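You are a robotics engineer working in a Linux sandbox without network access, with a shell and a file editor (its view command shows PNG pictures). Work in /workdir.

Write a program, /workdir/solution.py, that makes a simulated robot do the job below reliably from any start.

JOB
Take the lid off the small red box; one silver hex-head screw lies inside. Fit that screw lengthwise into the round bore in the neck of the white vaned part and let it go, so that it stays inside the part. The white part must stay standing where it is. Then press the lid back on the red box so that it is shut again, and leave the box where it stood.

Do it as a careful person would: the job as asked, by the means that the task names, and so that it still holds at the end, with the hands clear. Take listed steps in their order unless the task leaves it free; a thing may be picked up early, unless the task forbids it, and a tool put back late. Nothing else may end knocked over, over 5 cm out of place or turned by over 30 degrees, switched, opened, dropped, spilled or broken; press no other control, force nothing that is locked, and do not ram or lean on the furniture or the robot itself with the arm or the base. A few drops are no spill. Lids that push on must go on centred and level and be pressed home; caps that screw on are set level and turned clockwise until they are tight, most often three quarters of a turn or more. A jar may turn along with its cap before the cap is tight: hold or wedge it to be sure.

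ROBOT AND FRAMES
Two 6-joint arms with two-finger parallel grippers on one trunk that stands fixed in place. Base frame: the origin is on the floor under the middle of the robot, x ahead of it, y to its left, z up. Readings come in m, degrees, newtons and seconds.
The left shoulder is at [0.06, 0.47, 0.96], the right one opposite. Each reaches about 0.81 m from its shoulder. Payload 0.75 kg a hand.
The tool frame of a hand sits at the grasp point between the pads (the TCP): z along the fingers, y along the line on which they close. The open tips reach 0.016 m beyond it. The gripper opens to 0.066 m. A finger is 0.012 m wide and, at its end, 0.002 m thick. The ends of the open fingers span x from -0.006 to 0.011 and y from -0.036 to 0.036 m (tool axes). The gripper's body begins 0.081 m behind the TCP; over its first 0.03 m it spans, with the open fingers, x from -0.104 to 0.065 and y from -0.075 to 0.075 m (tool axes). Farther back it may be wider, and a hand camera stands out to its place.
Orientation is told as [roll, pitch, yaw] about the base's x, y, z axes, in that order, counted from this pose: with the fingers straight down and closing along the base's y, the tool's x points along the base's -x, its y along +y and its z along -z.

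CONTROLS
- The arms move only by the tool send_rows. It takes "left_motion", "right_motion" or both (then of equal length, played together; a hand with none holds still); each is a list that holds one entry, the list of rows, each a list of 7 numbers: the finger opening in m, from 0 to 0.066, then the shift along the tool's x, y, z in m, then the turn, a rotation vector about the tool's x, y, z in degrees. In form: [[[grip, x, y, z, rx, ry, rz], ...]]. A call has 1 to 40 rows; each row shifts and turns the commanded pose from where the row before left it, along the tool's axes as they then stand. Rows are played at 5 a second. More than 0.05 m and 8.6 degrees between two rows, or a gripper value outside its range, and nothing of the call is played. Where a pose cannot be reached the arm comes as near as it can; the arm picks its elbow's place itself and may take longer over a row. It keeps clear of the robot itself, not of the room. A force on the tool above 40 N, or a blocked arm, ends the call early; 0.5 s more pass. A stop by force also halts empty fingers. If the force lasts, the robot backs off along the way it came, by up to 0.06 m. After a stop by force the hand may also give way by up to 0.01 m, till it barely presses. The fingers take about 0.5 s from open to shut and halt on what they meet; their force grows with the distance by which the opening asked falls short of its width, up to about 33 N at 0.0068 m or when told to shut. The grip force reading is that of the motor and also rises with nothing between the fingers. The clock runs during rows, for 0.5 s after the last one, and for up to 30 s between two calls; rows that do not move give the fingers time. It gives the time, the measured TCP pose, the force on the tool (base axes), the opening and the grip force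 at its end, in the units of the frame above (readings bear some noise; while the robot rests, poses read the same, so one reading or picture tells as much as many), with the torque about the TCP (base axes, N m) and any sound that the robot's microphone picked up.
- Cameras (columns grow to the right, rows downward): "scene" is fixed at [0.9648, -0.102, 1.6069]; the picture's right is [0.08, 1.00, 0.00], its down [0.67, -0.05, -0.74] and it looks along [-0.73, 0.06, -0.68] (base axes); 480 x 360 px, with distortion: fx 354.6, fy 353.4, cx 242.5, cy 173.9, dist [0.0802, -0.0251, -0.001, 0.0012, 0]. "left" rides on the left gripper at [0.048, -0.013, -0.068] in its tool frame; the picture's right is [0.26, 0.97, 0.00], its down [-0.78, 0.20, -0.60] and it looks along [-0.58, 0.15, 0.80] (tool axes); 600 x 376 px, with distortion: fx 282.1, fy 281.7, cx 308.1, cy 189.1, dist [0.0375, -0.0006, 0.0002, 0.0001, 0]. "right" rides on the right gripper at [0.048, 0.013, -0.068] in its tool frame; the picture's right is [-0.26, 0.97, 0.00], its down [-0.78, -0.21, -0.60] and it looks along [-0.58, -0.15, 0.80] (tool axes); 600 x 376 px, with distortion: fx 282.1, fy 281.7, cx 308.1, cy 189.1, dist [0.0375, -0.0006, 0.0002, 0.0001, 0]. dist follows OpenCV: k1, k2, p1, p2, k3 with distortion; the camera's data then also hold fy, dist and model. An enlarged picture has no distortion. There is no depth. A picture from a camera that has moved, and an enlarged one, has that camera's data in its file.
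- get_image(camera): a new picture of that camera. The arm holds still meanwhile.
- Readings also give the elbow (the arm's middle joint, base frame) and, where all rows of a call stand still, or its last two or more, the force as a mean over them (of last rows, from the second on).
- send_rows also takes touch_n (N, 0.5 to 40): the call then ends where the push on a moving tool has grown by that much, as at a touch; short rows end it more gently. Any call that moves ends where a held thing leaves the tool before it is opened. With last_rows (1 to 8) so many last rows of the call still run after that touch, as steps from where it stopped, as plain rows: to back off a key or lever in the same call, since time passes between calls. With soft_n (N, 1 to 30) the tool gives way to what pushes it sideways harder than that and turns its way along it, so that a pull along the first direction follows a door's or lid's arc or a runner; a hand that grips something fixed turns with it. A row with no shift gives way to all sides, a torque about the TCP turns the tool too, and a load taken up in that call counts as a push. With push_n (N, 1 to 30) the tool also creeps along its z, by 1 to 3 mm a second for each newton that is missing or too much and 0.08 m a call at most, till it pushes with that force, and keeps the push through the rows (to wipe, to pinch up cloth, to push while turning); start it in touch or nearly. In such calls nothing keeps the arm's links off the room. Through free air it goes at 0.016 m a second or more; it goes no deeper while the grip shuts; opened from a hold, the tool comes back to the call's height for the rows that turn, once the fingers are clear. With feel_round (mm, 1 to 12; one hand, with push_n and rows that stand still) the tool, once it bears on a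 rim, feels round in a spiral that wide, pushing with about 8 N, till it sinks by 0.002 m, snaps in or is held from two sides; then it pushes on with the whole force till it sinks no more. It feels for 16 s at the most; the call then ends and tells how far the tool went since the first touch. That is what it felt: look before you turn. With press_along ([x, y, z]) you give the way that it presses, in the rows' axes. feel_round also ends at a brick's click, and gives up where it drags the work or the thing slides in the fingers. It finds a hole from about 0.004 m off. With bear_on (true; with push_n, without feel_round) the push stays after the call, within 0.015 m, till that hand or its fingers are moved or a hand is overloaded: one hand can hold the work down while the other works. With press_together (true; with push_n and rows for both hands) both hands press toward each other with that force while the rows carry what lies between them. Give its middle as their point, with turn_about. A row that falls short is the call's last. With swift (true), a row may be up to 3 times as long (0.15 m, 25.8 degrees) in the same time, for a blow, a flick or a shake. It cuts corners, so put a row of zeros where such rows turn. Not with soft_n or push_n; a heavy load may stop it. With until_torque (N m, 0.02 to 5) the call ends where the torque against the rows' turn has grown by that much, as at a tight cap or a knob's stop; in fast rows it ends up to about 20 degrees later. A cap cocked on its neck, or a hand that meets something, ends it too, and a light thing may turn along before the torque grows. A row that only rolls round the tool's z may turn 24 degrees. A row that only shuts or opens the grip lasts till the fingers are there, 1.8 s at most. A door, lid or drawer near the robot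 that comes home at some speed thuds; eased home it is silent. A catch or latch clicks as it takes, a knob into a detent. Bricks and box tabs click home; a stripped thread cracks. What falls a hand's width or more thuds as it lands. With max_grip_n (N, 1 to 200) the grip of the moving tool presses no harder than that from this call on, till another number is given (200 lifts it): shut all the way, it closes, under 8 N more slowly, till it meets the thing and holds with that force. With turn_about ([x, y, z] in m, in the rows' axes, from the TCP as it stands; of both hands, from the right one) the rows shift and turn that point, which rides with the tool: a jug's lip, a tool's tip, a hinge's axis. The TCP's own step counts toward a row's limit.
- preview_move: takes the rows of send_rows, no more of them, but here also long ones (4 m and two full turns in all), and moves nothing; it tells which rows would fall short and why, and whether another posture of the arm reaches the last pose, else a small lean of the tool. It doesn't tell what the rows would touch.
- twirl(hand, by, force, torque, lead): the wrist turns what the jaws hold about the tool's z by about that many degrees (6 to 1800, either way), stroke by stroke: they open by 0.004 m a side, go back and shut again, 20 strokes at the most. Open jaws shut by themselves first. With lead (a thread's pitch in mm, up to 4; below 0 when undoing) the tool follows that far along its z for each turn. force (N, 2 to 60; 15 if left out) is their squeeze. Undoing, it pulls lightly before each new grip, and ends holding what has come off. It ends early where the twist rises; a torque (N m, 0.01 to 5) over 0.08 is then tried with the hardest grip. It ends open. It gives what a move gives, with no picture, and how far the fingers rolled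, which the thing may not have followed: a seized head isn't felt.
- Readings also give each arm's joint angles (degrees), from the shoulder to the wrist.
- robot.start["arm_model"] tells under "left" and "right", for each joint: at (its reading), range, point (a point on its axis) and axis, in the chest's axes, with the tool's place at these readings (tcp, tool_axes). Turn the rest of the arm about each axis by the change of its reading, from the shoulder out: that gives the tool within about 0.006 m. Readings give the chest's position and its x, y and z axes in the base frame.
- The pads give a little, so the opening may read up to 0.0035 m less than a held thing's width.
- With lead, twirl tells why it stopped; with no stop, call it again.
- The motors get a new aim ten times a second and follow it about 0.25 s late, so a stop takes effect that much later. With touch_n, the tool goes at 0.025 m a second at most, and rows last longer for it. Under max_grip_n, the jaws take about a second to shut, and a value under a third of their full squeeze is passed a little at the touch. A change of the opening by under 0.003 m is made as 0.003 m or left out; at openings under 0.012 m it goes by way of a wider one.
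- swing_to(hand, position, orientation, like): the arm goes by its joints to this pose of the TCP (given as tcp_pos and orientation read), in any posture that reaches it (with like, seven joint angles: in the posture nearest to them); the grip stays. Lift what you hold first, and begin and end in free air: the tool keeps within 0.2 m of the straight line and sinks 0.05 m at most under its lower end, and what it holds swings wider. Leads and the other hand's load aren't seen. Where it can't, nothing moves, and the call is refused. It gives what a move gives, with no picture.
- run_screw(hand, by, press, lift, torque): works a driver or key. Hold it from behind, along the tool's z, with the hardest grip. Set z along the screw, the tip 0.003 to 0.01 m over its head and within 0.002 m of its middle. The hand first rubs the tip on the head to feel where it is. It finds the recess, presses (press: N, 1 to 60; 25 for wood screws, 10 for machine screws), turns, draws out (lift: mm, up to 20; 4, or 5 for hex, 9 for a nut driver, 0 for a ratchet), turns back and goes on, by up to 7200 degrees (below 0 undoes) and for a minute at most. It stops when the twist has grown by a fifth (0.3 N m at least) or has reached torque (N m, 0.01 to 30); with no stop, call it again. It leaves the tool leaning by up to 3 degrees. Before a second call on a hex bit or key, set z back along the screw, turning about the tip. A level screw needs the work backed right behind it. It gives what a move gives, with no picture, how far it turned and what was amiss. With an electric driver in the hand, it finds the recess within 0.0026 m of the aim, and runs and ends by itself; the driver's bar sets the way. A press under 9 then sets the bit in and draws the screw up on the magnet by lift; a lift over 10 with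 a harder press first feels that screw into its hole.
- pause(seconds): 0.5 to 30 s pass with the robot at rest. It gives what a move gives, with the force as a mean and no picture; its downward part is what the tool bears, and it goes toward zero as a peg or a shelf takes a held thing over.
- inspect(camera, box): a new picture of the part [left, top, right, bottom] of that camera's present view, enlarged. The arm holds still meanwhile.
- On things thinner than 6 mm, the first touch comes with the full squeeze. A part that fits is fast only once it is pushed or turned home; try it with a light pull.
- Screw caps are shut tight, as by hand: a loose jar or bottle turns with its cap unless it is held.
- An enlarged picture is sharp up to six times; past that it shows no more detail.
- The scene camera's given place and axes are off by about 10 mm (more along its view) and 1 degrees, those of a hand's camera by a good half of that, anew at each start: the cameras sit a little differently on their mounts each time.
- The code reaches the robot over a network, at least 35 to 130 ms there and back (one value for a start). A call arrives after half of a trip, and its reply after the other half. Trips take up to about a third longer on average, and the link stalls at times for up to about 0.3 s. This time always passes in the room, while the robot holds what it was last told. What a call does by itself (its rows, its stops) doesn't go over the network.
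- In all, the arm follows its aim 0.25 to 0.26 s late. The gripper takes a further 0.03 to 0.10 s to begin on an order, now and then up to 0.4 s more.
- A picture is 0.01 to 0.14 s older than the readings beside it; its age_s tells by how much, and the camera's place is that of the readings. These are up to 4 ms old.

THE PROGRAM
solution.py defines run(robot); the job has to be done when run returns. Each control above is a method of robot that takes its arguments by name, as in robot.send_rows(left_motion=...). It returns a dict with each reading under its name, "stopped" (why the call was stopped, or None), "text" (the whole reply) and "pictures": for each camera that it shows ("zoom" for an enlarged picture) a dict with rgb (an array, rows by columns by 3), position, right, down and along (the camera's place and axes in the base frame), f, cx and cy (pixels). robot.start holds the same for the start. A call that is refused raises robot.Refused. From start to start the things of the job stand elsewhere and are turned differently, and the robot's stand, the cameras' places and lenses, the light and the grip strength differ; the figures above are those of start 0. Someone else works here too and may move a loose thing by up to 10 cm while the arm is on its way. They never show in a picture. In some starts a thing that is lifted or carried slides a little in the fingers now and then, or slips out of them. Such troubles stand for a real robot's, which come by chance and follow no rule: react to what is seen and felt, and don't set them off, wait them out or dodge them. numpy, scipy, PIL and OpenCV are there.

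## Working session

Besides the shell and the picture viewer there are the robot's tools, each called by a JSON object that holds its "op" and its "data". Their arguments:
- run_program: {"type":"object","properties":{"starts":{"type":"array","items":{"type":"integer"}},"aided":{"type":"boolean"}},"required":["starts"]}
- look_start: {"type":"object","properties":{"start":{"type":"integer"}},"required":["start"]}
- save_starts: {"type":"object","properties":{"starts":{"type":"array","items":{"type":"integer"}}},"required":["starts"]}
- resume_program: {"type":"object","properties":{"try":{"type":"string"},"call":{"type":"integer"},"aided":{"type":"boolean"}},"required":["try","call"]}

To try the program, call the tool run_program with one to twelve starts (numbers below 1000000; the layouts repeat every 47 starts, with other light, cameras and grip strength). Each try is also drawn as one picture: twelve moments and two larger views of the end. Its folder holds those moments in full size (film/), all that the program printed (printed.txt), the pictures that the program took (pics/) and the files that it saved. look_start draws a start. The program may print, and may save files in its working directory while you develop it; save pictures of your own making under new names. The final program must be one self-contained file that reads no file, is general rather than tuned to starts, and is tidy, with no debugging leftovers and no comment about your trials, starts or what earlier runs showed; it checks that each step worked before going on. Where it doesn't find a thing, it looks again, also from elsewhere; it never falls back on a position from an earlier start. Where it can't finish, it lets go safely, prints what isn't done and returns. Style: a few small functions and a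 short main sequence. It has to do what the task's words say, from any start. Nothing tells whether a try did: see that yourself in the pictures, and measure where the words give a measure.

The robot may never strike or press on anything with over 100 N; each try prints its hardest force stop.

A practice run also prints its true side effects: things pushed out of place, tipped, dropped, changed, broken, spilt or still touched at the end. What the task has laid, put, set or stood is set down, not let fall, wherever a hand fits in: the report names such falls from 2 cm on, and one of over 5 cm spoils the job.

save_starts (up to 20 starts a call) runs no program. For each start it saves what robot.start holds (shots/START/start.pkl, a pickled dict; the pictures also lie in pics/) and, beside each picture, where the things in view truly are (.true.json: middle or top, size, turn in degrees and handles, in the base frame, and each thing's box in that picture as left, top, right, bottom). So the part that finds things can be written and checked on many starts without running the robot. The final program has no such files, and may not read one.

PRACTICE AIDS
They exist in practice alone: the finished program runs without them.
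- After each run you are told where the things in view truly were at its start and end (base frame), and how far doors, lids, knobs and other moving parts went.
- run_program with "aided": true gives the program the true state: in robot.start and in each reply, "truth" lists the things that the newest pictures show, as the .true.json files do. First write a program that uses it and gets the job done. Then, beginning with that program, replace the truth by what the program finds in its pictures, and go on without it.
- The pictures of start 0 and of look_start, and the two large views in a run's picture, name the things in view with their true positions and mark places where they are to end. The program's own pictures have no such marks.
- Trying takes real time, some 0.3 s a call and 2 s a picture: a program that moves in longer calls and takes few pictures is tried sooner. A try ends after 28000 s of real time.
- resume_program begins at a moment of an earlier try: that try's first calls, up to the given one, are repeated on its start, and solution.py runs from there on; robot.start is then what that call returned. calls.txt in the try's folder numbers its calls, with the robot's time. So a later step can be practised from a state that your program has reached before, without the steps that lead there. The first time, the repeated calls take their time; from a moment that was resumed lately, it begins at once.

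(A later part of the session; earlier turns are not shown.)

```bash
cd /workdir; for s in 168 174 175; do echo "== $s"; grep -E "INJECT|^[a-zN]|TEXT|gripped|found lid|done|poor" runs/132_start$s/log.txt | sed -E 's/W~?\([^)]*\)//; s/\.0\b//g; s/ +/ /g' | cut -c1-130; done
```

```text
== 168
 44 done survey B(545 -50 802 y-90 t0) L~(545 -50 835 y-90 t0) 
 66 gripped lid 0.0491 B(544 -49 803 y-91 t0) L(544 -49 836 y-91 t0) 
 81 gripped lid 0.049 B(493 -104 803 y-70 t0) L(493 -104 835 y-70 t0) 
 TEXT 102 heard: pop
107 INJECT B(495 -110 802 y-66 t0) L(494 -103 877 y-70 t1) 
take_lid_off: injected
117 done clear_hands B(495 -110 802 y-66 t0) L(493 -103 835 y-70 t0) 
174 gripped lid 0.049 B(495 -110 802 y-66 t0) L(494 -102 835 y-70 t0) 
182 done take_lid_off B(495 -110 802 y-66 t0) L(395 -151 790 y-66 t0) 
197 gripped screw 0.0087 B(494 -108 802 y-68 t0) L(395 -151 790 y-66 t0) S(479 -102 791 y-64 t60) 
 TEXT 214 heard: thud
219 done fit_screw B(494 -109 802 y-68 t0) L(395 -151 790 y-66 t0) S(434 163 834 y5 t94) 
232 gripped lid 0.0491 B(494 -109 802 y-68 t0) L(394 -150 790 y-66 t0) S(434 163 834 y5 t94) 
235 INJECT B(494 -109 802 y-68 t0) L(471 -111 869 y-68 t1) S(434 163 834 y5 t94) 
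put_lid_on: injected
239 done clear_hands B(494 -109 802 y-68 t0) L(471 -111 835 y-67 t0) S(434 163 834 y5 t94) 
296 gripped lid 0.0491 B(494 -111 802 y-69 t0) L(469 -110 835 y-67 t0) S(434 163 834 y5 t94) 
315 gripped lid 0.049 B(494 -111 802 y-69 t0) L(397 -147 791 y-69 t0) S(434 163 834 y5 t94) 
 TEXT 322 heard: snap
325 done put_lid_on B(493 -112 802 y-69 t0) L(493 -112 835 y-68 t0) S(434 163 834 y5 t94) 
338 gripped lid 0.0491 B(494 -113 803 y-69 t0) L(494 -113 836 y-68 t0) S(434 163 834 y5 t94) 
351 done put_box_back B(544 -50 802 y-90 t0) L~(544 -50 835 y-90 t0) S~(434 163 834 y5 t94) 
353 done clear_hands B(544 -50 802 y-90 t0) L~(544 -50 835 y-90 t0) S~(434 163 834 y5 t94) 
cpu 19 sim 777 calls 353
== 174
 71 done survey B(430 -234 802 y-90 t0) L(430 -234 835 y-90 t0) 
 80 gripped lid 0.0488 B(431 -234 803 y-90 t0) L(431 -234 835 y-90 t0) 
 97 gripped lid 0.0488 B(371 -265 803 y-70 t0) L(371 -265 835 y-70 t0) 
 TEXT 126 heard: pop
131 INJECT B(377 -267 802 y-69 t0) L(374 -261 869 y-69 t0) 
take_lid_off: injected
141 done clear_hands B(377 -267 802 y-69 t0) L(374 -261 835 y-70 t0) 
197 gripped lid 0.0488 B(377 -267 802 y-69 t0) L(374 -261 835 y-69 t0) 
205 done take_lid_off B(377 -267 802 y-69 t0) L(517 -286 790 y-68 t0) 
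220 gripped screw 0.0083 B(377 -267 802 y-69 t0) L(517 -286 790 y-68 t0) S(372 -252 793 y-71 t1) 
266 done fit_screw B(377 -267 802 y-69 t0) L(517 -286 790 y-68 t0) S~(373 -4 834 y-114 t94) 
281 gripped lid 0.0488 B(377 -267 802 y-69 t0) L(519 -284 790 y-68 t0) S~(373 -4 834 y-114 t94) 
284 INJECT B(377 -267 802 y-69 t0) L(357 -267 875 y-69 t0) S~(373 -4 834 y-114 t94) 
put_lid_on: injected
288 done clear_hands B(377 -267 802 y-69 t0) L(356 -268 835 y-69 t0) S~(373 -4 834 y-114 t94) 
344 gripped lid 0.0488 B(377 -266 802 y-69 t0) L(356 -267 835 y-69 t0) S~(373 -4 834 y-114 t94) 
363 gripped lid 0.0488 B(377 -266 802 y-69 t0) L(522 -284 790 y-69 t0) S~(373 -4 834 y-114 t94) 
 TEXT 370 heard: snap
373 done put_lid_on B(375 -267 802 y-69 t0) L(375 -267 835 y-69 t0) S~(373 -4 834 y-114 t94) 
384 gripped lid 0.0488 B(376 -266 803 y-69 t0) L(376 -266 836 y-69 t0) S~(373 -4 834 y-114 t94) 
395 done put_box_back B(429 -235 802 y-90 t0) L(429 -235 835 y-90 t0) S~(373 -4 834 y-114 t94) 
397 done clear_hands B(429 -235 802 y-90 t0) L(429 -235 835 y-90 t0) S~(373 -4 834 y-114 t94) 
cpu 30 sim 840.9 calls 397
== 175
 47 done survey B(430 -141 802 y-90 t0) L(430 -141 835 y-90 t0) 
 56 gripped lid 0.049 B(430 -137 803 y-90 t0) L(430 -137 836 y-90 t0) 
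 73 gripped lid 0.049 B(429 -141 803 y-69 t0) L(429 -141 835 y-69 t0) 
 TEXT 103 heard: pop
108 INJECT B(438 -147 802 y-67 t0) L(433 -138 871 y-69 t1) 
take_lid_off: injected
118 done clear_hands B(438 -147 802 y-67 t0) L(433 -140 835 y-69 t0) 
172 gripped lid 0.049 B(438 -147 802 y-67 t0) L(433 -139 835 y-69 t0) 
180 done take_lid_off B(438 -147 802 y-67 t0) L(360 -245 790 y-67 t0) 
192 gripped screw 0.0085 B(439 -146 802 y-67 t0) L(360 -245 790 y-67 t0) S(434 -134 793 y-70 t1) 
 TEXT 194 stopped in row 5 (right hand): the held thing left the tool; the commanded pose is now the measured one
fit_screw: stopped in row 5 (right hand): the held thing left the tool; the commanded pose is now the measured one
198 done clear_hands B(436 -148 802 y-68 t0) L(360 -245 790 y-67 t0) S(435 -163 791 y-120 t60) 
212 gripped screw 0.0086 B(436 -148 802 y-68 t0) L(360 -245 790 y-67 t0) S(437 -162 791 y-124 t59) 
 TEXT 213 stopped in row 5 (right hand): the held thing left the tool; the commanded pose is now the measured one
fit_screw: stopped in row 5 (right hand): the held thing left the tool; the commanded pose is now the measured one
221 done clear_hands B(436 -148 802 y-68 t0) L(360 -245 790 y-67 t0) S(424 -159 790 y-89 t119) 
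240 gripped screw 0.0085 B(436 -150 802 y-68 t0) L(360 -245 790 y-67 t0) S(424 -161 790 y-91 t120) 
 TEXT 265 heard: thud
272 done fit_screw B(436 -150 802 y-69 t0) L(360 -245 790 y-67 t0) S~(466 105 834 y-180 t94) 
284 gripped lid 0.049 B(436 -150 802 y-69 t0) L(362 -244 790 y-67 t0) S~(466 105 834 y-180 t94) 
287 INJECT B(436 -150 802 y-69 t0) L(419 -151 870 y-69 t0) S~(466 105 834 y-180 t94) 
put_lid_on: injected
291 done clear_hands B(436 -150 802 y-69 t0) L(419 -151 835 y-69 t0) S~(466 105 834 y-180 t94) 
348 gripped lid 0.049 B(436 -150 802 y-69 t0) L(419 -150 835 y-69 t0) S~(466 105 834 y-180 t94) 
368 gripped lid 0.049 B(436 -150 802 y-69 t0) L(362 -246 790 y-68 t0) S~(466 105 834 y-180 t94) 
 TEXT 374 heard: snap
377 done put_lid_on B(437 -149 802 y-69 t0) L(437 -149 835 y-68 t0) S~(466 105 834 y-180 t94) 
390 gripped lid 0.049 B(439 -147 803 y-69 t0) L(439 -147 836 y-68 t0) S~(466 105 834 y-180 t94) 
401 done put_box_back B(431 -140 802 y-91 t0) L(431 -140 835 y-90 t0) S~(466 105 834 y-180 t94) 
403 done clear_hands B(431 -140 802 y-91 t0) L(431 -140 835 y-90 t0) S~(466 105 834 y-180 t94) 
cpu 20 sim 841.1 calls 403
```

```bash
cd /workdir && cat dev/build.sh && wc -l dev/src/* && cat dev/src/a_base.py dev/src/b_see.py
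```

```text
cd /workdir
if [ "$1" = final ]; then cat dev/src/[a-s]_*.py | grep -v '# dbg$' > solution.py; else cat dev/src/[a-s]_*.py dev/debug.py $2 > solution.py; fi
python3 -c "import ast;ast.parse(open('solution.py').read())"; wc -l solution.py
  357 dev/src/a_base.py
  293 dev/src/b_see.py
  243 dev/src/c_room.py
  208 dev/src/d_plan.py
  194 dev/src/e_look.py
  379 dev/src/f_job.py
 1674 total
"""Open the red box, drop its screw into the bore of the white part, and shut the box again."""
import re
from contextlib import suppress
from functools import cache, partial
from itertools import islice, product, takewhile

import cv2
import numpy as np
from numpy.linalg import inv, norm
from scipy.ndimage import distance_transform_edt, map_coordinates
from scipy.optimize import least_squares
from scipy.spatial import cKDTree
from scipy.spatial.transform import Rotation

TABLE = 0.78                          # height of the bench; all lengths in m
BOX = np.array([0.0375, 0.055, 0.045])    # half width, half length, height
LID = np.array([0.0393, 0.0568, 0.0035])
HANDLE = np.array([0.005, 0.025, 0.020])
FLOOR, WALL = 0.004, 0.003            # thickness of the box's floor and walls
SCREW, HEAD = 0.058, 0.017            # the screw's length, and its head across the flats
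PART_TOP = TABLE + 0.16
FOOT, NECK, BORE = 0.05, 0.029, 0.0215    # radii of the white part
OPEN, NARROW, PINCH = 0.066, 0.026, 0.02    # openings of the fingers
TIP = np.array([0.003, 0.0, 0.016])   # middle of the fingertips in the tool frame
X, Y, Z = np.eye(3)
DOWN = np.diag([-1.0, 1.0, -1.0])     # the tool's axes with the fingers straight down
STIFFNESS = np.degrees([2.9, 4.3, 4.5, 1.05, 0.95, 1.0])    # of the joints, in N m/rad


class Trouble(Exception):
    """A step did not work out; it may be tried again."""


def first(items):
    return next((item for item in items if item is not None), None)


# ---------------------------------------------------------------- geometry

def frame(rotation=np.eye(3), position=(0, 0, 0)):
    pose = np.eye(4)
    pose[:3, :3], pose[:3, 3] = rotation, position
    return pose


def turn(axis, degrees):
    return cv2.Rodrigues(np.radians(degrees) * np.asarray(axis, float))[0]


def spin(rotation):
    return Rotation.from_matrix(rotation).as_rotvec()


def shifted(pose, by):
    return frame(pose[:3, :3], pose[:3, 3] + by)


def apply(pose, points):
    return np.asarray(points) @ pose[:3, :3].T + pose[:3, 3]


def standing(x, y, yaw=0.0, z=TABLE):
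    return frame(turn(Z, yaw), (x, y, z))


def yaw_of(pose):
    return np.degrees(np.arctan2(pose[1, 0], pose[0, 0]))


def lean_of(pose):
    return np.degrees(np.arccos(-pose[2, 2]))


def levelled(pose):
    return standing(*pose[:2, 3], yaw_of(pose))


def aligned(pose, like):
    """The pose of a box or lid, given the half turn that brings it nearest to another pose."""
    return pose @ frame(turn(Z, 180 * round(yaw_of(inv(pose) @ like) / 180)))


def backed(pose, by):
    return shifted(pose, -by * pose[:3, 2])


def distance(a, b):
    return norm(a[:3, 3] - b[:3, 3])


def pointing(azimuth, lean, roll=0.0):
    """Tool axes with the fingers leaning out of the vertical toward an azimuth."""
    return turn(Z, azimuth) @ turn(Y, -lean) @ DOWN @ turn(Z, roll)


def tip_at(rotation, point):
    return frame(rotation, point - rotation @ TIP)


def between(a, b, share):
    w = spin(a[:3, :3].T @ b[:3, :3])
    return frame(a[:3, :3] @ cv2.Rodrigues(w * share)[0], a[:3, 3] + share * (b[:3, 3] - a[:3, 3]))


def steps(a, b, length, degrees):
    angle = np.degrees(norm(spin(a[:3, :3].T @ b[:3, :3])))
    n = int(max(distance(a, b) / length, angle / degrees)) + 1
    return [between(a, b, (i + 1) / n) for i in range(n)]


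def joint_steps(a, b, length):
    return list(np.linspace(a, b, int(np.abs(b - a).sum() / length) + 2)[1:])


# ---------------------------------------------------------------- the arms

class Hand:
    """One arm. q is what its motors read; pose is where the tool truly is, once calibrated."""

    def __init__(self, name, start, call):
        self.name, self.call = name, call
        model, joints = start["arm_model"][name], [0, 1, 3, 4, 5, 6]
        chest = frame(np.transpose(start["chest axes"]), start["chest position"])
        self.points = apply(chest, np.array(model["point"])[joints])
        axes = np.array(model["axis"])[joints] @ chest[:3, :3].T
        self.axes = axes / norm(axes, axis=1, keepdims=True)
        self.twists = np.zeros((6, 4, 4))
        self.twists[:, :3, :3] = np.cross(np.eye(3), self.axes[:, None])
        self.twists[:, :3, 3] = np.cross(self.points, self.axes)
        self.rest = np.radians(model["at"])[joints]
        self.limits = np.radians(model["range"])[joints]
        self.tool = chest @ frame(Rotation.from_matrix(np.transpose(model["tool_axes"])).as_matrix(), model["tcp"])
        self.side = np.sign(self.points[1, 1])
        self.error = self.usual_error = np.zeros(6)
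        self.thing, self.hold = None, frame()    # what the fingers hold, and its pose in the tool frame
        self.read(start)
        self.aim, self.grip = self.fk(self.q), OPEN
        self.mount = inv(self.aim) @ camera_pose(start["pictures"][name])
        self.camera, self.white = self.mount, 0

    def links(self, q):
        a = (q - self.rest)[:, None, None]
        links = np.eye(4) + np.sin(a) * self.twists + (1 - np.cos(a)) * (self.twists @ self.twists)
        for i in range(1, 6):
            links[i] = links[i - 1] @ links[i]
        return links

    def fk(self, q):
        return self.links(q)[5] @ self.tool

    def pivots(self, q):
        links = self.links(q)
        rotate = lambda v: np.einsum("nij,nj->ni", links[:, :3, :3], v)
        return rotate(self.points) + links[:, :3, 3], rotate(self.axes)

    def jacobian(self, q, point):
        points, axes = self.pivots(q)
        return np.vstack([np.cross(axes, point - points).T, axes.T])

    def ik(self, goal, q):
        for _ in range(40):
            pose = self.fk(q)
            miss = np.r_[goal[:3, 3] - pose[:3, 3], spin(goal[:3, :3] @ pose[:3, :3].T)]
            if norm(miss) < 1e-5:
                break
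            J = self.jacobian(q, pose[:3, 3])
            step = np.linalg.solve(J.T @ J + 1e-5 * np.eye(6), J.T @ miss)
            q = q + step * min(1, 0.4 / np.abs(step).max())
        return q

    def lags(self, q):
        """How far each joint rests from its command under the hand's weight, and trails it by friction."""
        load = self.jacobian(q, apply(self.fk(q), -0.13 * Z))[2]
        return (np.radians([0, 0.27, -0.38, 0, 0, 0] + [0, 3.6, 0, 6, 2.8, 0] * load),
                np.radians([0.21, 0.17, 0.54, 0.18, 0.3, 0.25] + [0, 2.26, 0, 3.2, 0, 0] * np.abs(load)))

    def reaches(self, goal, stretch=0.592):
        return 0.25 < norm(goal[:3, 3] - 0.2 * goal[:3, 2] - self.points[1]) < stretch

    def azimuth(self, point):
        return np.degrees(np.arctan2(point[1] - self.points[1, 1], point[0] - self.points[1, 0]))

    def posture(self, goal):
        """True joint angles for a pose, elbow up and forearm little rolled; None if there are none."""
        if not self.reaches(goal):
            return None
        base = np.radians(self.azimuth(goal[:3, 3] - 0.2 * goal[:3, 2])) * self.axes[0, 2]
        for bend, roll in product((1.0, -0.5), (0, 2, -2)):
            q = self.ik(goal, np.array([base, 0.4, 1.4, 0, bend, roll]))
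            if np.cos(q[3]) < 0:
                q[3:] = q[3] + np.pi, -q[4], q[5] + np.pi
            q = (q + np.pi) % (2 * np.pi) - np.pi
            if np.abs(self.fk(q) - goal).max() < 1e-3 and q[2] > 0.3:
                return q if np.all((self.limits - (q - self.usual_error)[:, None]) * [-1, 1] > 0.1) else None
        return None

    def read(self, reply):
        value = lambda key: reply[f"{self.name}_{key}"]
        rotation = Rotation.from_euler("xyz", value("orientation"), degrees=True).as_matrix() @ DOWN
        self.q = self.ik(frame(rotation, value("tcp_pos")), np.radians(np.delete(value("joint angles"), 2)))
        self.width = value("width")
        if self.width < 0.003:
            self.thing = None

    @property
    def angles(self):
        return self.q + self.error

    @property
    def pose(self):
        return self.fk(self.angles)

    @property
    def load(self):
        return apply(self.hold, POINTS[self.thing])

    @property
    def command(self):
        return self.ik(self.aim, self.q)

    def settle(self, q):
        """Let the robot itself swing to these joint readings, if it will, so that the commanded pose is known again."""
        pose = self.fk(q)
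        orientation = Rotation.from_matrix(pose[:3, :3] @ DOWN).as_euler("xyz", degrees=True)
        with suppress(Trouble):
            self.call("swing_to", hand=self.name, position=pose[:3, 3].tolist(), orientation=orientation.tolist(),
                      like=np.insert(np.degrees(q), 2, 0).tolist())
            self.aim = pose

    def play(self, path, **options):
        """Lead the commanded pose along a path of joint angles."""
        rows = []
        for q in np.clip(path, *(self.limits + [0.01, -0.01]).T):
            for pose in steps(self.aim, self.fk(q), 0.045, 8):
                step, self.aim = inv(self.aim) @ pose, pose
                rows.append([self.grip, *step[:3, 3].tolist(), *np.degrees(spin(step[:3, :3])).tolist()])
        for i in range(0, len(rows), 40):
            reply = self.call("send_rows", **{f"{self.name}_motion": [rows[i:i + 40]]}, **options)
            if reply["stopped"] or "out of reach" in reply["text"]:
                self.aim = self.fk(self.q)
                raise Trouble(reply["stopped"] or f"the {self.name} arm fell short of its way")

    def move(self, goal, step=0.02, trim=0):
        """Go straight to a pose, leading each joint by its lag; then trim what is left, so many times."""
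        q, lag, path = self.q, self.command - self.q, []
        for pose in steps(self.pose, goal, step, 250 * step):
            last, q = q, self.ik(pose, q + self.error) - self.error
            sag, friction = self.lags(q)
            lag = lag + np.clip(np.abs(q - last) / 7e-4, 0, 1) * (sag + friction * np.sign(q - last) - lag)
            path.append(q + lag)
        self.play(path)
        for _ in range(trim):
            if distance(self.pose, goal) < 0.0007:
                break
            miss, lag = q - self.q, self.command - self.q
            lead = np.where(miss > 0, np.maximum(lag, sag + 0.7 * friction), np.minimum(lag, sag - 0.7 * friction))
            self.play([np.where(np.abs(miss) > 5e-4, q + lead, self.q + lag)])

    def swing(self, postures):
        """Go by the joints through a close row of postures."""
        path, last = [], self.q
        for q in np.array(postures) - self.error:
            sag, friction = self.lags(q)
            path.append(q + sag + friction * np.sign(q - last))
            last = q
        self.play(path)

    def pushing(self, force, point):
        """How far the command must lead the joints for the hand to exert this force at a point."""
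        bend = self.jacobian(self.angles, point)[:3].T @ force / STIFFNESS
        sag, friction = self.lags(self.q)
        return bend + sag + friction * np.clip(bend / 0.005, -1, 1)

    def relax(self):
        self.play([self.q + self.lags(self.q)[0]])

    def jaws(self, width):
        if width != self.grip:
            self.grip = width
            self.play([self.command])

    def look(self):
        return View(self.call("get_image", camera=self.name)["pictures"][self.name], self)


# ---------------------------------------------------------------- pictures

def camera_pose(picture):
    axes = np.transpose([picture["right"], picture["down"], picture["along"]])
    return frame(Rotation.from_matrix(axes).as_matrix(), picture["position"])


class View:
    """A hand camera's picture, freed of distortion, with the joint angles at which it was taken."""

    def __init__(self, picture, hand):
        f = picture["f"]
        self.K = np.array([[f, 0, picture["cx"]], [0, picture.get("fy", f), picture["cy"]], [0, 0, 1]])
        self.size = np.array(picture["rgb"].shape[1::-1])
        maps = cv2.initUndistortRectifyMap(self.K, np.array(picture.get("dist", [0.0] * 5)), None, self.K,
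                                           self.size.tolist(), cv2.CV_32FC1)
        self.rgb = cv2.remap(picture["rgb"].astype(np.float32), *maps, cv2.INTER_LINEAR, borderMode=cv2.BORDER_REPLICATE)
        self.grey = cv2.GaussianBlur(self.rgb[..., 1], (0, 0), 0.7)
        self.valid = (np.min(maps, 0) > 2) & (maps[0] < self.size[0] - 3) & (maps[1] < self.size[1] - 3)
        self.hand, self.width = hand, hand.width
        self.q = hand.ik(camera_pose(picture) @ inv(hand.mount), hand.q)

    @property
    def pose(self):
        return self.hand.fk(self.q + self.hand.error) @ self.hand.camera

    def project(self, points, pose=None):
        p = apply(inv(self.pose if pose is None else pose), points) @ self.K.T
        return p[..., :2] / np.maximum(p[..., 2:], 0.005)

    def onto(self, pixels, z):
        """Where the rays of these pixels meet the level plane at height z."""
        pose = self.pose
        rays = np.c_[pixels, np.ones(len(pixels))] @ (pose[:3, :3] @ inv(self.K)).T
        return pose[:3, 3] + rays * (z - pose[2, 3]) / np.minimum(rays[:, 2:], -1e-3)

    def covered(self, points, margin=2):
        """Mask of what a convex body, given by its points, covers of the picture."""
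        mask, points = np.zeros(self.valid.shape, np.uint8), points[apply(inv(self.pose), points)[:, 2] > 0.015]
        if len(points) > 2:
            cv2.fillConvexPoly(mask, cv2.convexHull(self.project(points).astype(np.int32)), 1)
        return cv2.dilate(mask, np.ones((2 * margin + 1,) * 2)) > 0

    def clear(self, bodies=()):
        """Mask of the pixels that are hidden neither by this hand's fingers nor by the given bodies."""
        tool = self.pose @ inv(self.hand.camera)
        fingers = [self.covered(apply(tool, finger_points(self.width, [side]))) for side in (1, -1)]
        return self.valid & ~np.any(fingers + [self.covered(body, 6) for body in bodies], 0)


def sample(image, pixels, order=1):
    return map_coordinates(image.astype(np.float32), [pixels[..., 1], pixels[..., 0]], order=order)


def normals_of(tangents):
    return tangents[..., ::-1] * [1, -1] / (norm(tangents, axis=-1, keepdims=True) + 1e-9)


def fit_edges(grey, usable, contour, x, spread):
    """Adjust x till a contour lies on dark-to-bright edges; gives x and the share of it that does."""
    guess = x
    for reach in (5, 3, 2):
        pixels, normals = contour(x)
        probes = pixels[:, None] + normals[:, None] * np.arange(-reach, reach + 0.1, 0.25)[:, None]
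        rise = sample(grey, probes + 0.7 * normals[:, None]) - sample(grey, probes - 0.7 * normals[:, None])
        found = probes[np.arange(len(pixels)), rise.argmax(1)]
< truncated lines 363-407 >
... np.clip((levels - levels[:, -1:]) / (levels[:, :1] - levels[:, -1:] + 1e-6), 0, 1).mean(1)
        edge = pixels + normals * (6.25 * inside - 2.58)[:, None]
        dent = np.array([cv2.pointPolygonTest(hull, tuple(p), True) for p in pixels])
        good = (levels[:, 0] - levels[:, -1] > 14) & (sample(legible, probes[:, -1], 0) > 0) & (dent < 2)
        if good.sum() > 30:
            patches.append((hull[:, 0], edge[good][::1 + good.sum() // 150]))
    return patches


def outline_misses(view, camera, pixels, shape):
    """Signed distances in pixels from the red silhouette of a shape, seen from a camera pose in its frame."""
    def misses(part):
        corners = view.project(part, camera)
        hull = corners[cv2.convexHull(corners.astype(np.float32), returnPoints=False)[:, 0]]
        normals = normals_of(np.roll(hull, -1, 0) - hull)
        return (pixels @ normals.T - (hull * normals).sum(1)).max(1)

    return np.min([misses(part) for part in shape], 0)


def robust_fit(misses, x, spread, scales):
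    guess = x
    for scale in scales:
        x = least_squares(lambda y: np.r_[misses(y), scale * np.tanh((y - guess) / spread / 3) * 3], x,
                          loss="cauchy", f_scale=scale, x_scale=spread, max_nfev=20).x
    return x


def fit_red(sightings, shape, pose):
    """Fit the place of a red thing together with the joint errors of the arms that saw it.
    Gives its pose, those errors, and by how many pixels the worst of the outlines misses."""
    hands = list(dict.fromkeys(view.hand for view, _ in sightings))
    errors = lambda x: dict(zip(hands, x[3:].reshape(-1, 6)))
    place = lambda x: standing(*x[:3], pose[2, 3])

    def misses(x):
        return [outline_misses(view, inv(place(x)) @ view.hand.fk(view.q + errors(x)[view.hand]) @ view.hand.camera,
                               pixels, shape) for view, pixels in sightings]

    x = robust_fit(lambda x: np.concatenate(misses(x)), np.r_[pose[:2, 3], yaw_of(pose), np.ravel([h.usual_error for h in hands])],
                   np.r_[0.03, 0.03, 15, [0.02] * 6 * len(hands)], (20, 5, 2, 0.7))
    return place(x), errors(x), max(np.percentile(np.abs(m), 70) for m in misses(x))


def recognise(view, shape, near=None, hidden=()):
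    """The pose, joint errors and edge points of the red patch that has this shape; None if there is none."""
    corners, fits, leeway = np.vstack(shape), [], 0.055 if view.hand.usual_error.any() else 0.12
    for hull, pixels in red_patches(view, hidden):
        middle = view.onto([(hull.min(0) + hull.max(0)) / 2], TABLE + corners[:, 2].mean())[0]
        if norm(middle - (view.pose if near is None else near)[:3, 3]) > (0.8 if near is None else 0.16):
            continue
        guesses = [standing(*middle[:2], yaw + (0 if near is None else yaw_of(near))) for yaw in (0, 60, -60)]
        for guess in guesses if near is None else [near] + guesses:
            pose, errors, miss = fit_red([(view, pixels)], shape, guess)
            seen = view.project(apply(pose, corners), view.hand.fk(view.q + errors[view.hand]) @ view.hand.camera)
            share = cv2.contourArea(hull) / cv2.contourArea(cv2.convexHull(seen.astype(np.float32)))
            if miss < 1.2 and 0.6 < share < 1.15 and np.abs(errors[view.hand] - view.hand.usual_error).max() < leeway:
                fits.append((miss, pose, errors[view.hand], pixels))
                if miss < 0.5:
                    break
    return min(fits, key=lambda fit: fit[0])[1:] if fits else None


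def fit_held_lid(view, expected):
    """The lid's pose in the frame of the hand that holds it."""
    patches = red_patches(view)
    if not patches:
        raise Trouble("the lid is not in the hand")
    pixels = max(patches, key=lambda patch: cv2.contourArea(patch[0]))[1]
    grasp = frame(position=HANDLE[2] / 2 * Z)
    place = lambda x: expected @ grasp @ frame(cv2.Rodrigues(x[3:])[0], x[:3]) @ inv(grasp)
    misses = lambda x: outline_misses(view, inv(place(x)) @ view.hand.camera, pixels, LOOSE_LID[:1])
    x = robust_fit(misses, np.zeros(6), np.array([0.004, 0.003, 0.004, 0.04, 0.08, 0.08]), (20, 5, 2, 0.7))
    note("held lid", x[:3] * 1e3, np.degrees(x[3:]), np.percentile(np.abs(misses(x)), [50, 70, 90]))  # dbg
    if np.median(np.abs(misses(x))) > 1.5:
        raise Trouble("the lid is not in the hand")
    return place(x)


def fit_lid_on_rim(view, box, hidden, shifts=((0, 0),)):
    """Where a view shows the box, and how the loose lid on its rim is shifted and turned; None if it does not tell."""
    camera = lambda x: frame(cv2.Rodrigues(x[6:])[0], x[3:6]) @ inv(box) @ view.pose
    shape = lambda x: OPEN_BOX + [apply(standing(*x[:3], BOX[2]), part) for part in LOOSE_LID]
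    fits, spread = [], np.array([0.005, 0.005, 1, 0.02, 0.02, 0.002, 0.005, 0.005, 0.1])
    for (_, pixels), shift in product(red_patches(view, hidden), shifts):
        misses = lambda x: outline_misses(view, camera(x), pixels, shape(x))
        x = robust_fit(misses, np.r_[shift, np.zeros(7)], spread, (20, 5, 2, 0.7))
        miss = np.percentile(np.abs(misses(x)), 80)
        note("   rim", x[:2] * 1e3, round(x[2], 1), x[3:6] * 1e3, np.degrees(x[6:]), len(pixels), round(miss, 2), true_offset(box))  # dbg
        if len(pixels) > 70 and miss < 1 and norm(x[3:6]) < 0.04:
            fits.append((miss, levelled(view.pose @ inv(camera(x))), standing(*x[:3], 0)))
    return min(fits, key=lambda fit: fit[0])[1:] if fits else None


def head_sign(view, light, screw):
    """How much broader a streak is at its +y end than at its -y end."""
    middle, axis = apply(screw, HEAD / 2 * Z), screw[:3, 1]
    across = np.cross(axis, view.pose[:3, 3] - middle)
    line = middle + np.outer(np.linspace(-0.012, 0.012, 49), across / norm(across))

    def breadth(end):
        profile = sample(light, view.project(line + end * np.linspace(0.021, 0.028, 15)[:, None, None] * axis)).mean(0)
        profile = np.maximum(profile - np.percentile(profile, 25), 1e-3)
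        return profile.sum() / profile.max()

    return breadth(1) - breadth(-1)


def find_screw(view, floor, mask):
    """The pose of the bright, screw-sized streak within a mask, lying at this height; its head is toward +y."""
    light = cv2.GaussianBlur(view.rgb.min(2), (0, 0), 0.8)
    ground = cv2.morphologyEx(cv2.GaussianBlur(light, (0, 0), 1.5), cv2.MORPH_OPEN, np.ones((17, 17)))
    bright = ((light > 1.25 * ground + 22) & mask).astype(np.uint8)
    count, labels = cv2.connectedComponents(cv2.morphologyEx(bright, cv2.MORPH_CLOSE, np.ones((4, 4))))
    found = []
    for pixels in (np.argwhere(labels == label)[:, ::-1] for label in np.flatnonzero(np.bincount(labels.ravel()) > 80)[1:]):
        points = view.onto(pixels, floor + HEAD / 2)[:, :2]
        axes = np.linalg.svd(points - points.mean(0), full_matrices=False)[2]
        along, across = axes @ points.T
        (low, high), breadth = np.percentile(along, [0.5, 99.5]), np.ptp(np.percentile(across, [10, 90]))
        note("   streak", round(high - low, 4), round(breadth, 4), len(points))  # dbg
        yaw = np.degrees(np.arctan2(-axes[0, 0], axes[0, 1]))
        screw = standing(*np.array([(low + high) / 2, np.median(across)]) @ axes, yaw, floor)
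        beyond = view.project(apply(screw, [[0, end * ((high - low) / 2 + 0.002), HEAD / 2] for end in (1, -1)]))
        if 0.042 < high - low < 0.068 and 0.0025 < breadth < 0.012 and (high - low > 0.052 or sample(mask, beyond, 0).all()):
            note("   head", round(head_sign(view, light, screw), 2))  # dbg
            found.append((light[pixels[:, 1], pixels[:, 0]].sum(), screw @ frame(turn(Z, 180 * (head_sign(view, light, screw) < 0)))))
    return max(found, key=lambda item: item[0])[1] if found else None


# ---------------------------------------------------------------- the white part and the bench

def circle(radius, z, count=36):
    angles = np.linspace(0, 2 * np.pi, count, endpoint=False)
    return np.c_[radius * np.cos(angles), radius * np.sin(angles), np.full(count, z)]


PART = [np.vstack([circle(radius + 0.005, z) for z in heights]) for radius, heights in ((FOOT, (-0.16, -0.085)), (NECK, (-0.085, 0)))]


def grid(low, high, gap):
    xs, ys = np.meshgrid(np.arange(low[0], high[0], gap), np.arange(low[1], high[1], gap), indexing="ij")
    return np.dstack([xs, ys, np.zeros_like(xs)])


def spot_mouth(view, around, span, hidden):
    """The likeliest place of the white part's mouth in a view, and how well it stands out there."""
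    places, clear = grid(around[:2] - span, around[:2] + span, 0.003).reshape(-1, 1, 3), view.clear(hidden)
    places = places[sample(clear, view.project(places[:, 0] + PART_TOP * Z), 0) > 0]
    if len(places) == 0:
        return around, 0
    light = np.log(cv2.GaussianBlur(view.rgb.min(2), (0, 0), 1.2) + 15)
    light = np.where(clear, light - np.median(light[clear]), 0)
    ring = lambda image, radius, z: sample(image, view.project(places + circle(radius, z, 16)))
    rim = ring(light, (NECK + BORE) / 2, PART_TOP)
    edges = sum(np.minimum(rim - ring(light, radius, PART_TOP), 0.4).mean(1) for radius in (BORE - 0.005, NECK + 0.005))
    foot = np.median(ring(light, 0.035, TABLE + 0.075) + 1 - ring(clear, 0.035, TABLE + 0.075), 1)
    score = edges * np.maximum(np.minimum(np.median(rim, 1), foot + 0.4), 0)
    return places[score.argmax(), 0] + PART_TOP * Z, score.max()


def find_mouth(view, around, span, hidden=()):
    """The middle of the bore's mouth, from the two edges of its bright rim; None if it does not show.
    The dark castings have the same shape, so a mouth in a new place counts only if its rim is white."""
    def contour(x):
        pixels = [view.project(x + circle(radius, 0, 60)) for radius in (BORE, NECK)]
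        normals = [side * normals_of(np.roll(p, -1, 0) - np.roll(p, 1, 0)) for p, side in zip(pixels, (-1, 1))]
        return np.vstack(pixels), np.vstack(normals)

    mouth, score = spot_mouth(view, around, span, hidden)
    if score < 0.05:
        span < 0.2 and note("   no mouth", round(score, 2))  # dbg
        return None
    mouth, share = fit_edges(view.grey, view.clear(hidden), contour, mouth, np.array([0.02, 0.02, 0.008]))
    white = np.median(sample(view.rgb.min(2), view.project(mouth + circle((NECK + BORE) / 2, 0)))) > view.hand.white
    note("   mouth", mouth * 1e3, round(score, 2), round(share, 2), white)  # dbg
    likely = norm((mouth - around)[:2]) < 0.022 or (white and score > 0.15 and share > 0.45)
    return mouth if likely and share > 0.36 and abs(mouth[2] - PART_TOP) < 0.025 else None


def mouth_is_clear(view, mouth):
    """Whether a view shows next to no sharp edges within the bore's mouth."""
    points = grid((-BORE, -BORE), (BORE, BORE), 0.001).reshape(-1, 3)
    pixels = view.project(mouth + points[norm(points, axis=1) < BORE - 0.004])
    edges = np.hypot(*np.gradient(np.log(view.grey + 20))) * view.clear()
    note("   clutter", [int((sample(edges, pixels) > t).sum()) for t in (0.03, 0.05, 0.08, 0.12)])  # dbg
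    return (sample(edges, pixels) > 0.08).sum() < 50


CELL = 0.005
BENCH = grid((0.1, -0.6), (0.8, 0.65), CELL) + TABLE * Z


def bare_bench(view, seeds, box):
    """Which cells of BENCH a view shows as the smooth surface that runs round the seed points, or as the box."""
    soft = cv2.GaussianBlur(np.log(view.grey + 20), (0, 0), 1.2)
    smooth = (np.hypot(*np.gradient(soft)) < 0.012) & view.clear()
    labels = cv2.connectedComponents(cv2.erode(smooth.astype(np.uint8), np.ones((3, 3))))[1]
    votes = np.bincount(sample(labels, view.project(seeds), 0).astype(int))
    bench = np.isin(labels, [label for label in np.flatnonzero(votes >= 6) if label]) | view.covered(box) & view.clear()
    return sample(cv2.dilate(bench.astype(np.uint8), np.ones((7, 7))), view.project(BENCH), 0) > 0


def map_bench(views, box, mouth):
    """Two maps of distances: to whatever is not bare bench, and to the large unknown things that stand on it."""
    seeds = np.vstack([box[:3, 3] + circle(0.08, 0), [p for p in circle(0.07, TABLE) + mouth * [1, 1, 0] if p[0] > mouth[0]]])
    bare = np.any([bare_bench(view, seeds, apply(box, np.vstack(SHUT_BOX))) for view in views], 0)
    wider_than = lambda mask, size: cv2.morphologyEx(mask.astype(np.uint8), cv2.MORPH_OPEN, cv2.getStructuringElement(
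        cv2.MORPH_ELLIPSE, (int(size / CELL),) * 2)) > 0
    taken = wider_than(~bare, 0.016)
    tall = wider_than(taken & (np.cumsum(bare, 0) > 4) & (norm(BENCH[..., :2] - mouth[:2], axis=2) > 0.08), 0.056)
    return [CELL * distance_transform_edt(~mask) for mask in (taken, tall)]


def overview(picture):
    """The brightness of the scene camera's picture over the cells of BENCH, at the height of the white part's vanes."""
    K = np.array([[picture["f"], 0, picture["cx"]], [0, picture.get("fy", picture["f"]), picture["cy"]], [0, 0, 1]])
    points = apply(inv(camera_pose(picture)), BENCH.reshape(-1, 3) + 0.08 * Z)
    pixels = cv2.projectPoints(points, np.zeros(3), np.zeros(3), K, np.array(picture.get("dist", [0.0] * 5)))[0]
    return sample(cv2.GaussianBlur(picture["rgb"].min(2), (0, 0), 1), pixels.reshape(*BENCH.shape[:2], 2))


def lookup(distances, points):
    return map_coordinates(distances, ((points[:, :2] - BENCH[0, 0, :2]) / CELL).T, order=0, mode="nearest")


# ---------------------------------------------------------------- calibration

FINGER_EDGES = np.array([[[17.5, 22.35, -30], [7.98, 2.14, 17.19]], [[7.98, -0.07, 17.19], [-1.85, -0.07, 17.19]],
                         [[-1.85, -0.07, 17.19], [-22.52, 5.62, -40]]]) / 1000


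def calibrate_camera(hand, views):
    """Find how the camera really sits on the hand, from the silhouette of the open fingers, and what it shows as white."""
    view, grey = views[0], np.max([v.grey for v in views], 0)
    points, ahead = [], []
    for side, ((a, b), count) in product((1, -1), zip(FINGER_EDGES + Y * OPEN / 2, (20, 6, 20))):
        line = np.linspace(a, b, count + 2)[1:-1] * [1, side, 1]
        points += list(line)
        ahead += list(line - side * 0.01 * (b - a) * [1, side, 1])
    camera = lambda x: shifted(hand.mount, x[:3]) @ frame(cv2.Rodrigues(x[3:])[0])

    def contour(x):
        pixels = view.project(points, camera(x))
        return pixels, normals_of(view.project(ahead, camera(x)) - pixels)

    grid = np.array(list(product(np.arange(-0.018, 0.0181, 0.0015), repeat=3)))
    pixels, normals = view.project(points - grid[:, None], hand.mount), contour(np.zeros(6))[1]
    soft = cv2.GaussianBlur(np.log(grey + 10), (0, 0), 1.5)
    rise = np.clip(sample(soft, pixels + 2 * normals) - sample(soft, pixels - 2 * normals), -0.1, 0.4)
    x, share = fit_edges(grey, view.valid, contour, np.r_[grid[rise.mean(1).argmax()], 0, 0, 0], np.repeat([0.005, 0.006], 3))
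    if share < 0.4:
        raise Trouble(f"the {hand.name} camera does not show its fingers")
    hand.camera = camera(x)
    hand.white = min(1.73 * np.median([np.median(v.rgb.min(2)[v.clear()]) for v in views]) + 11, 205)
```

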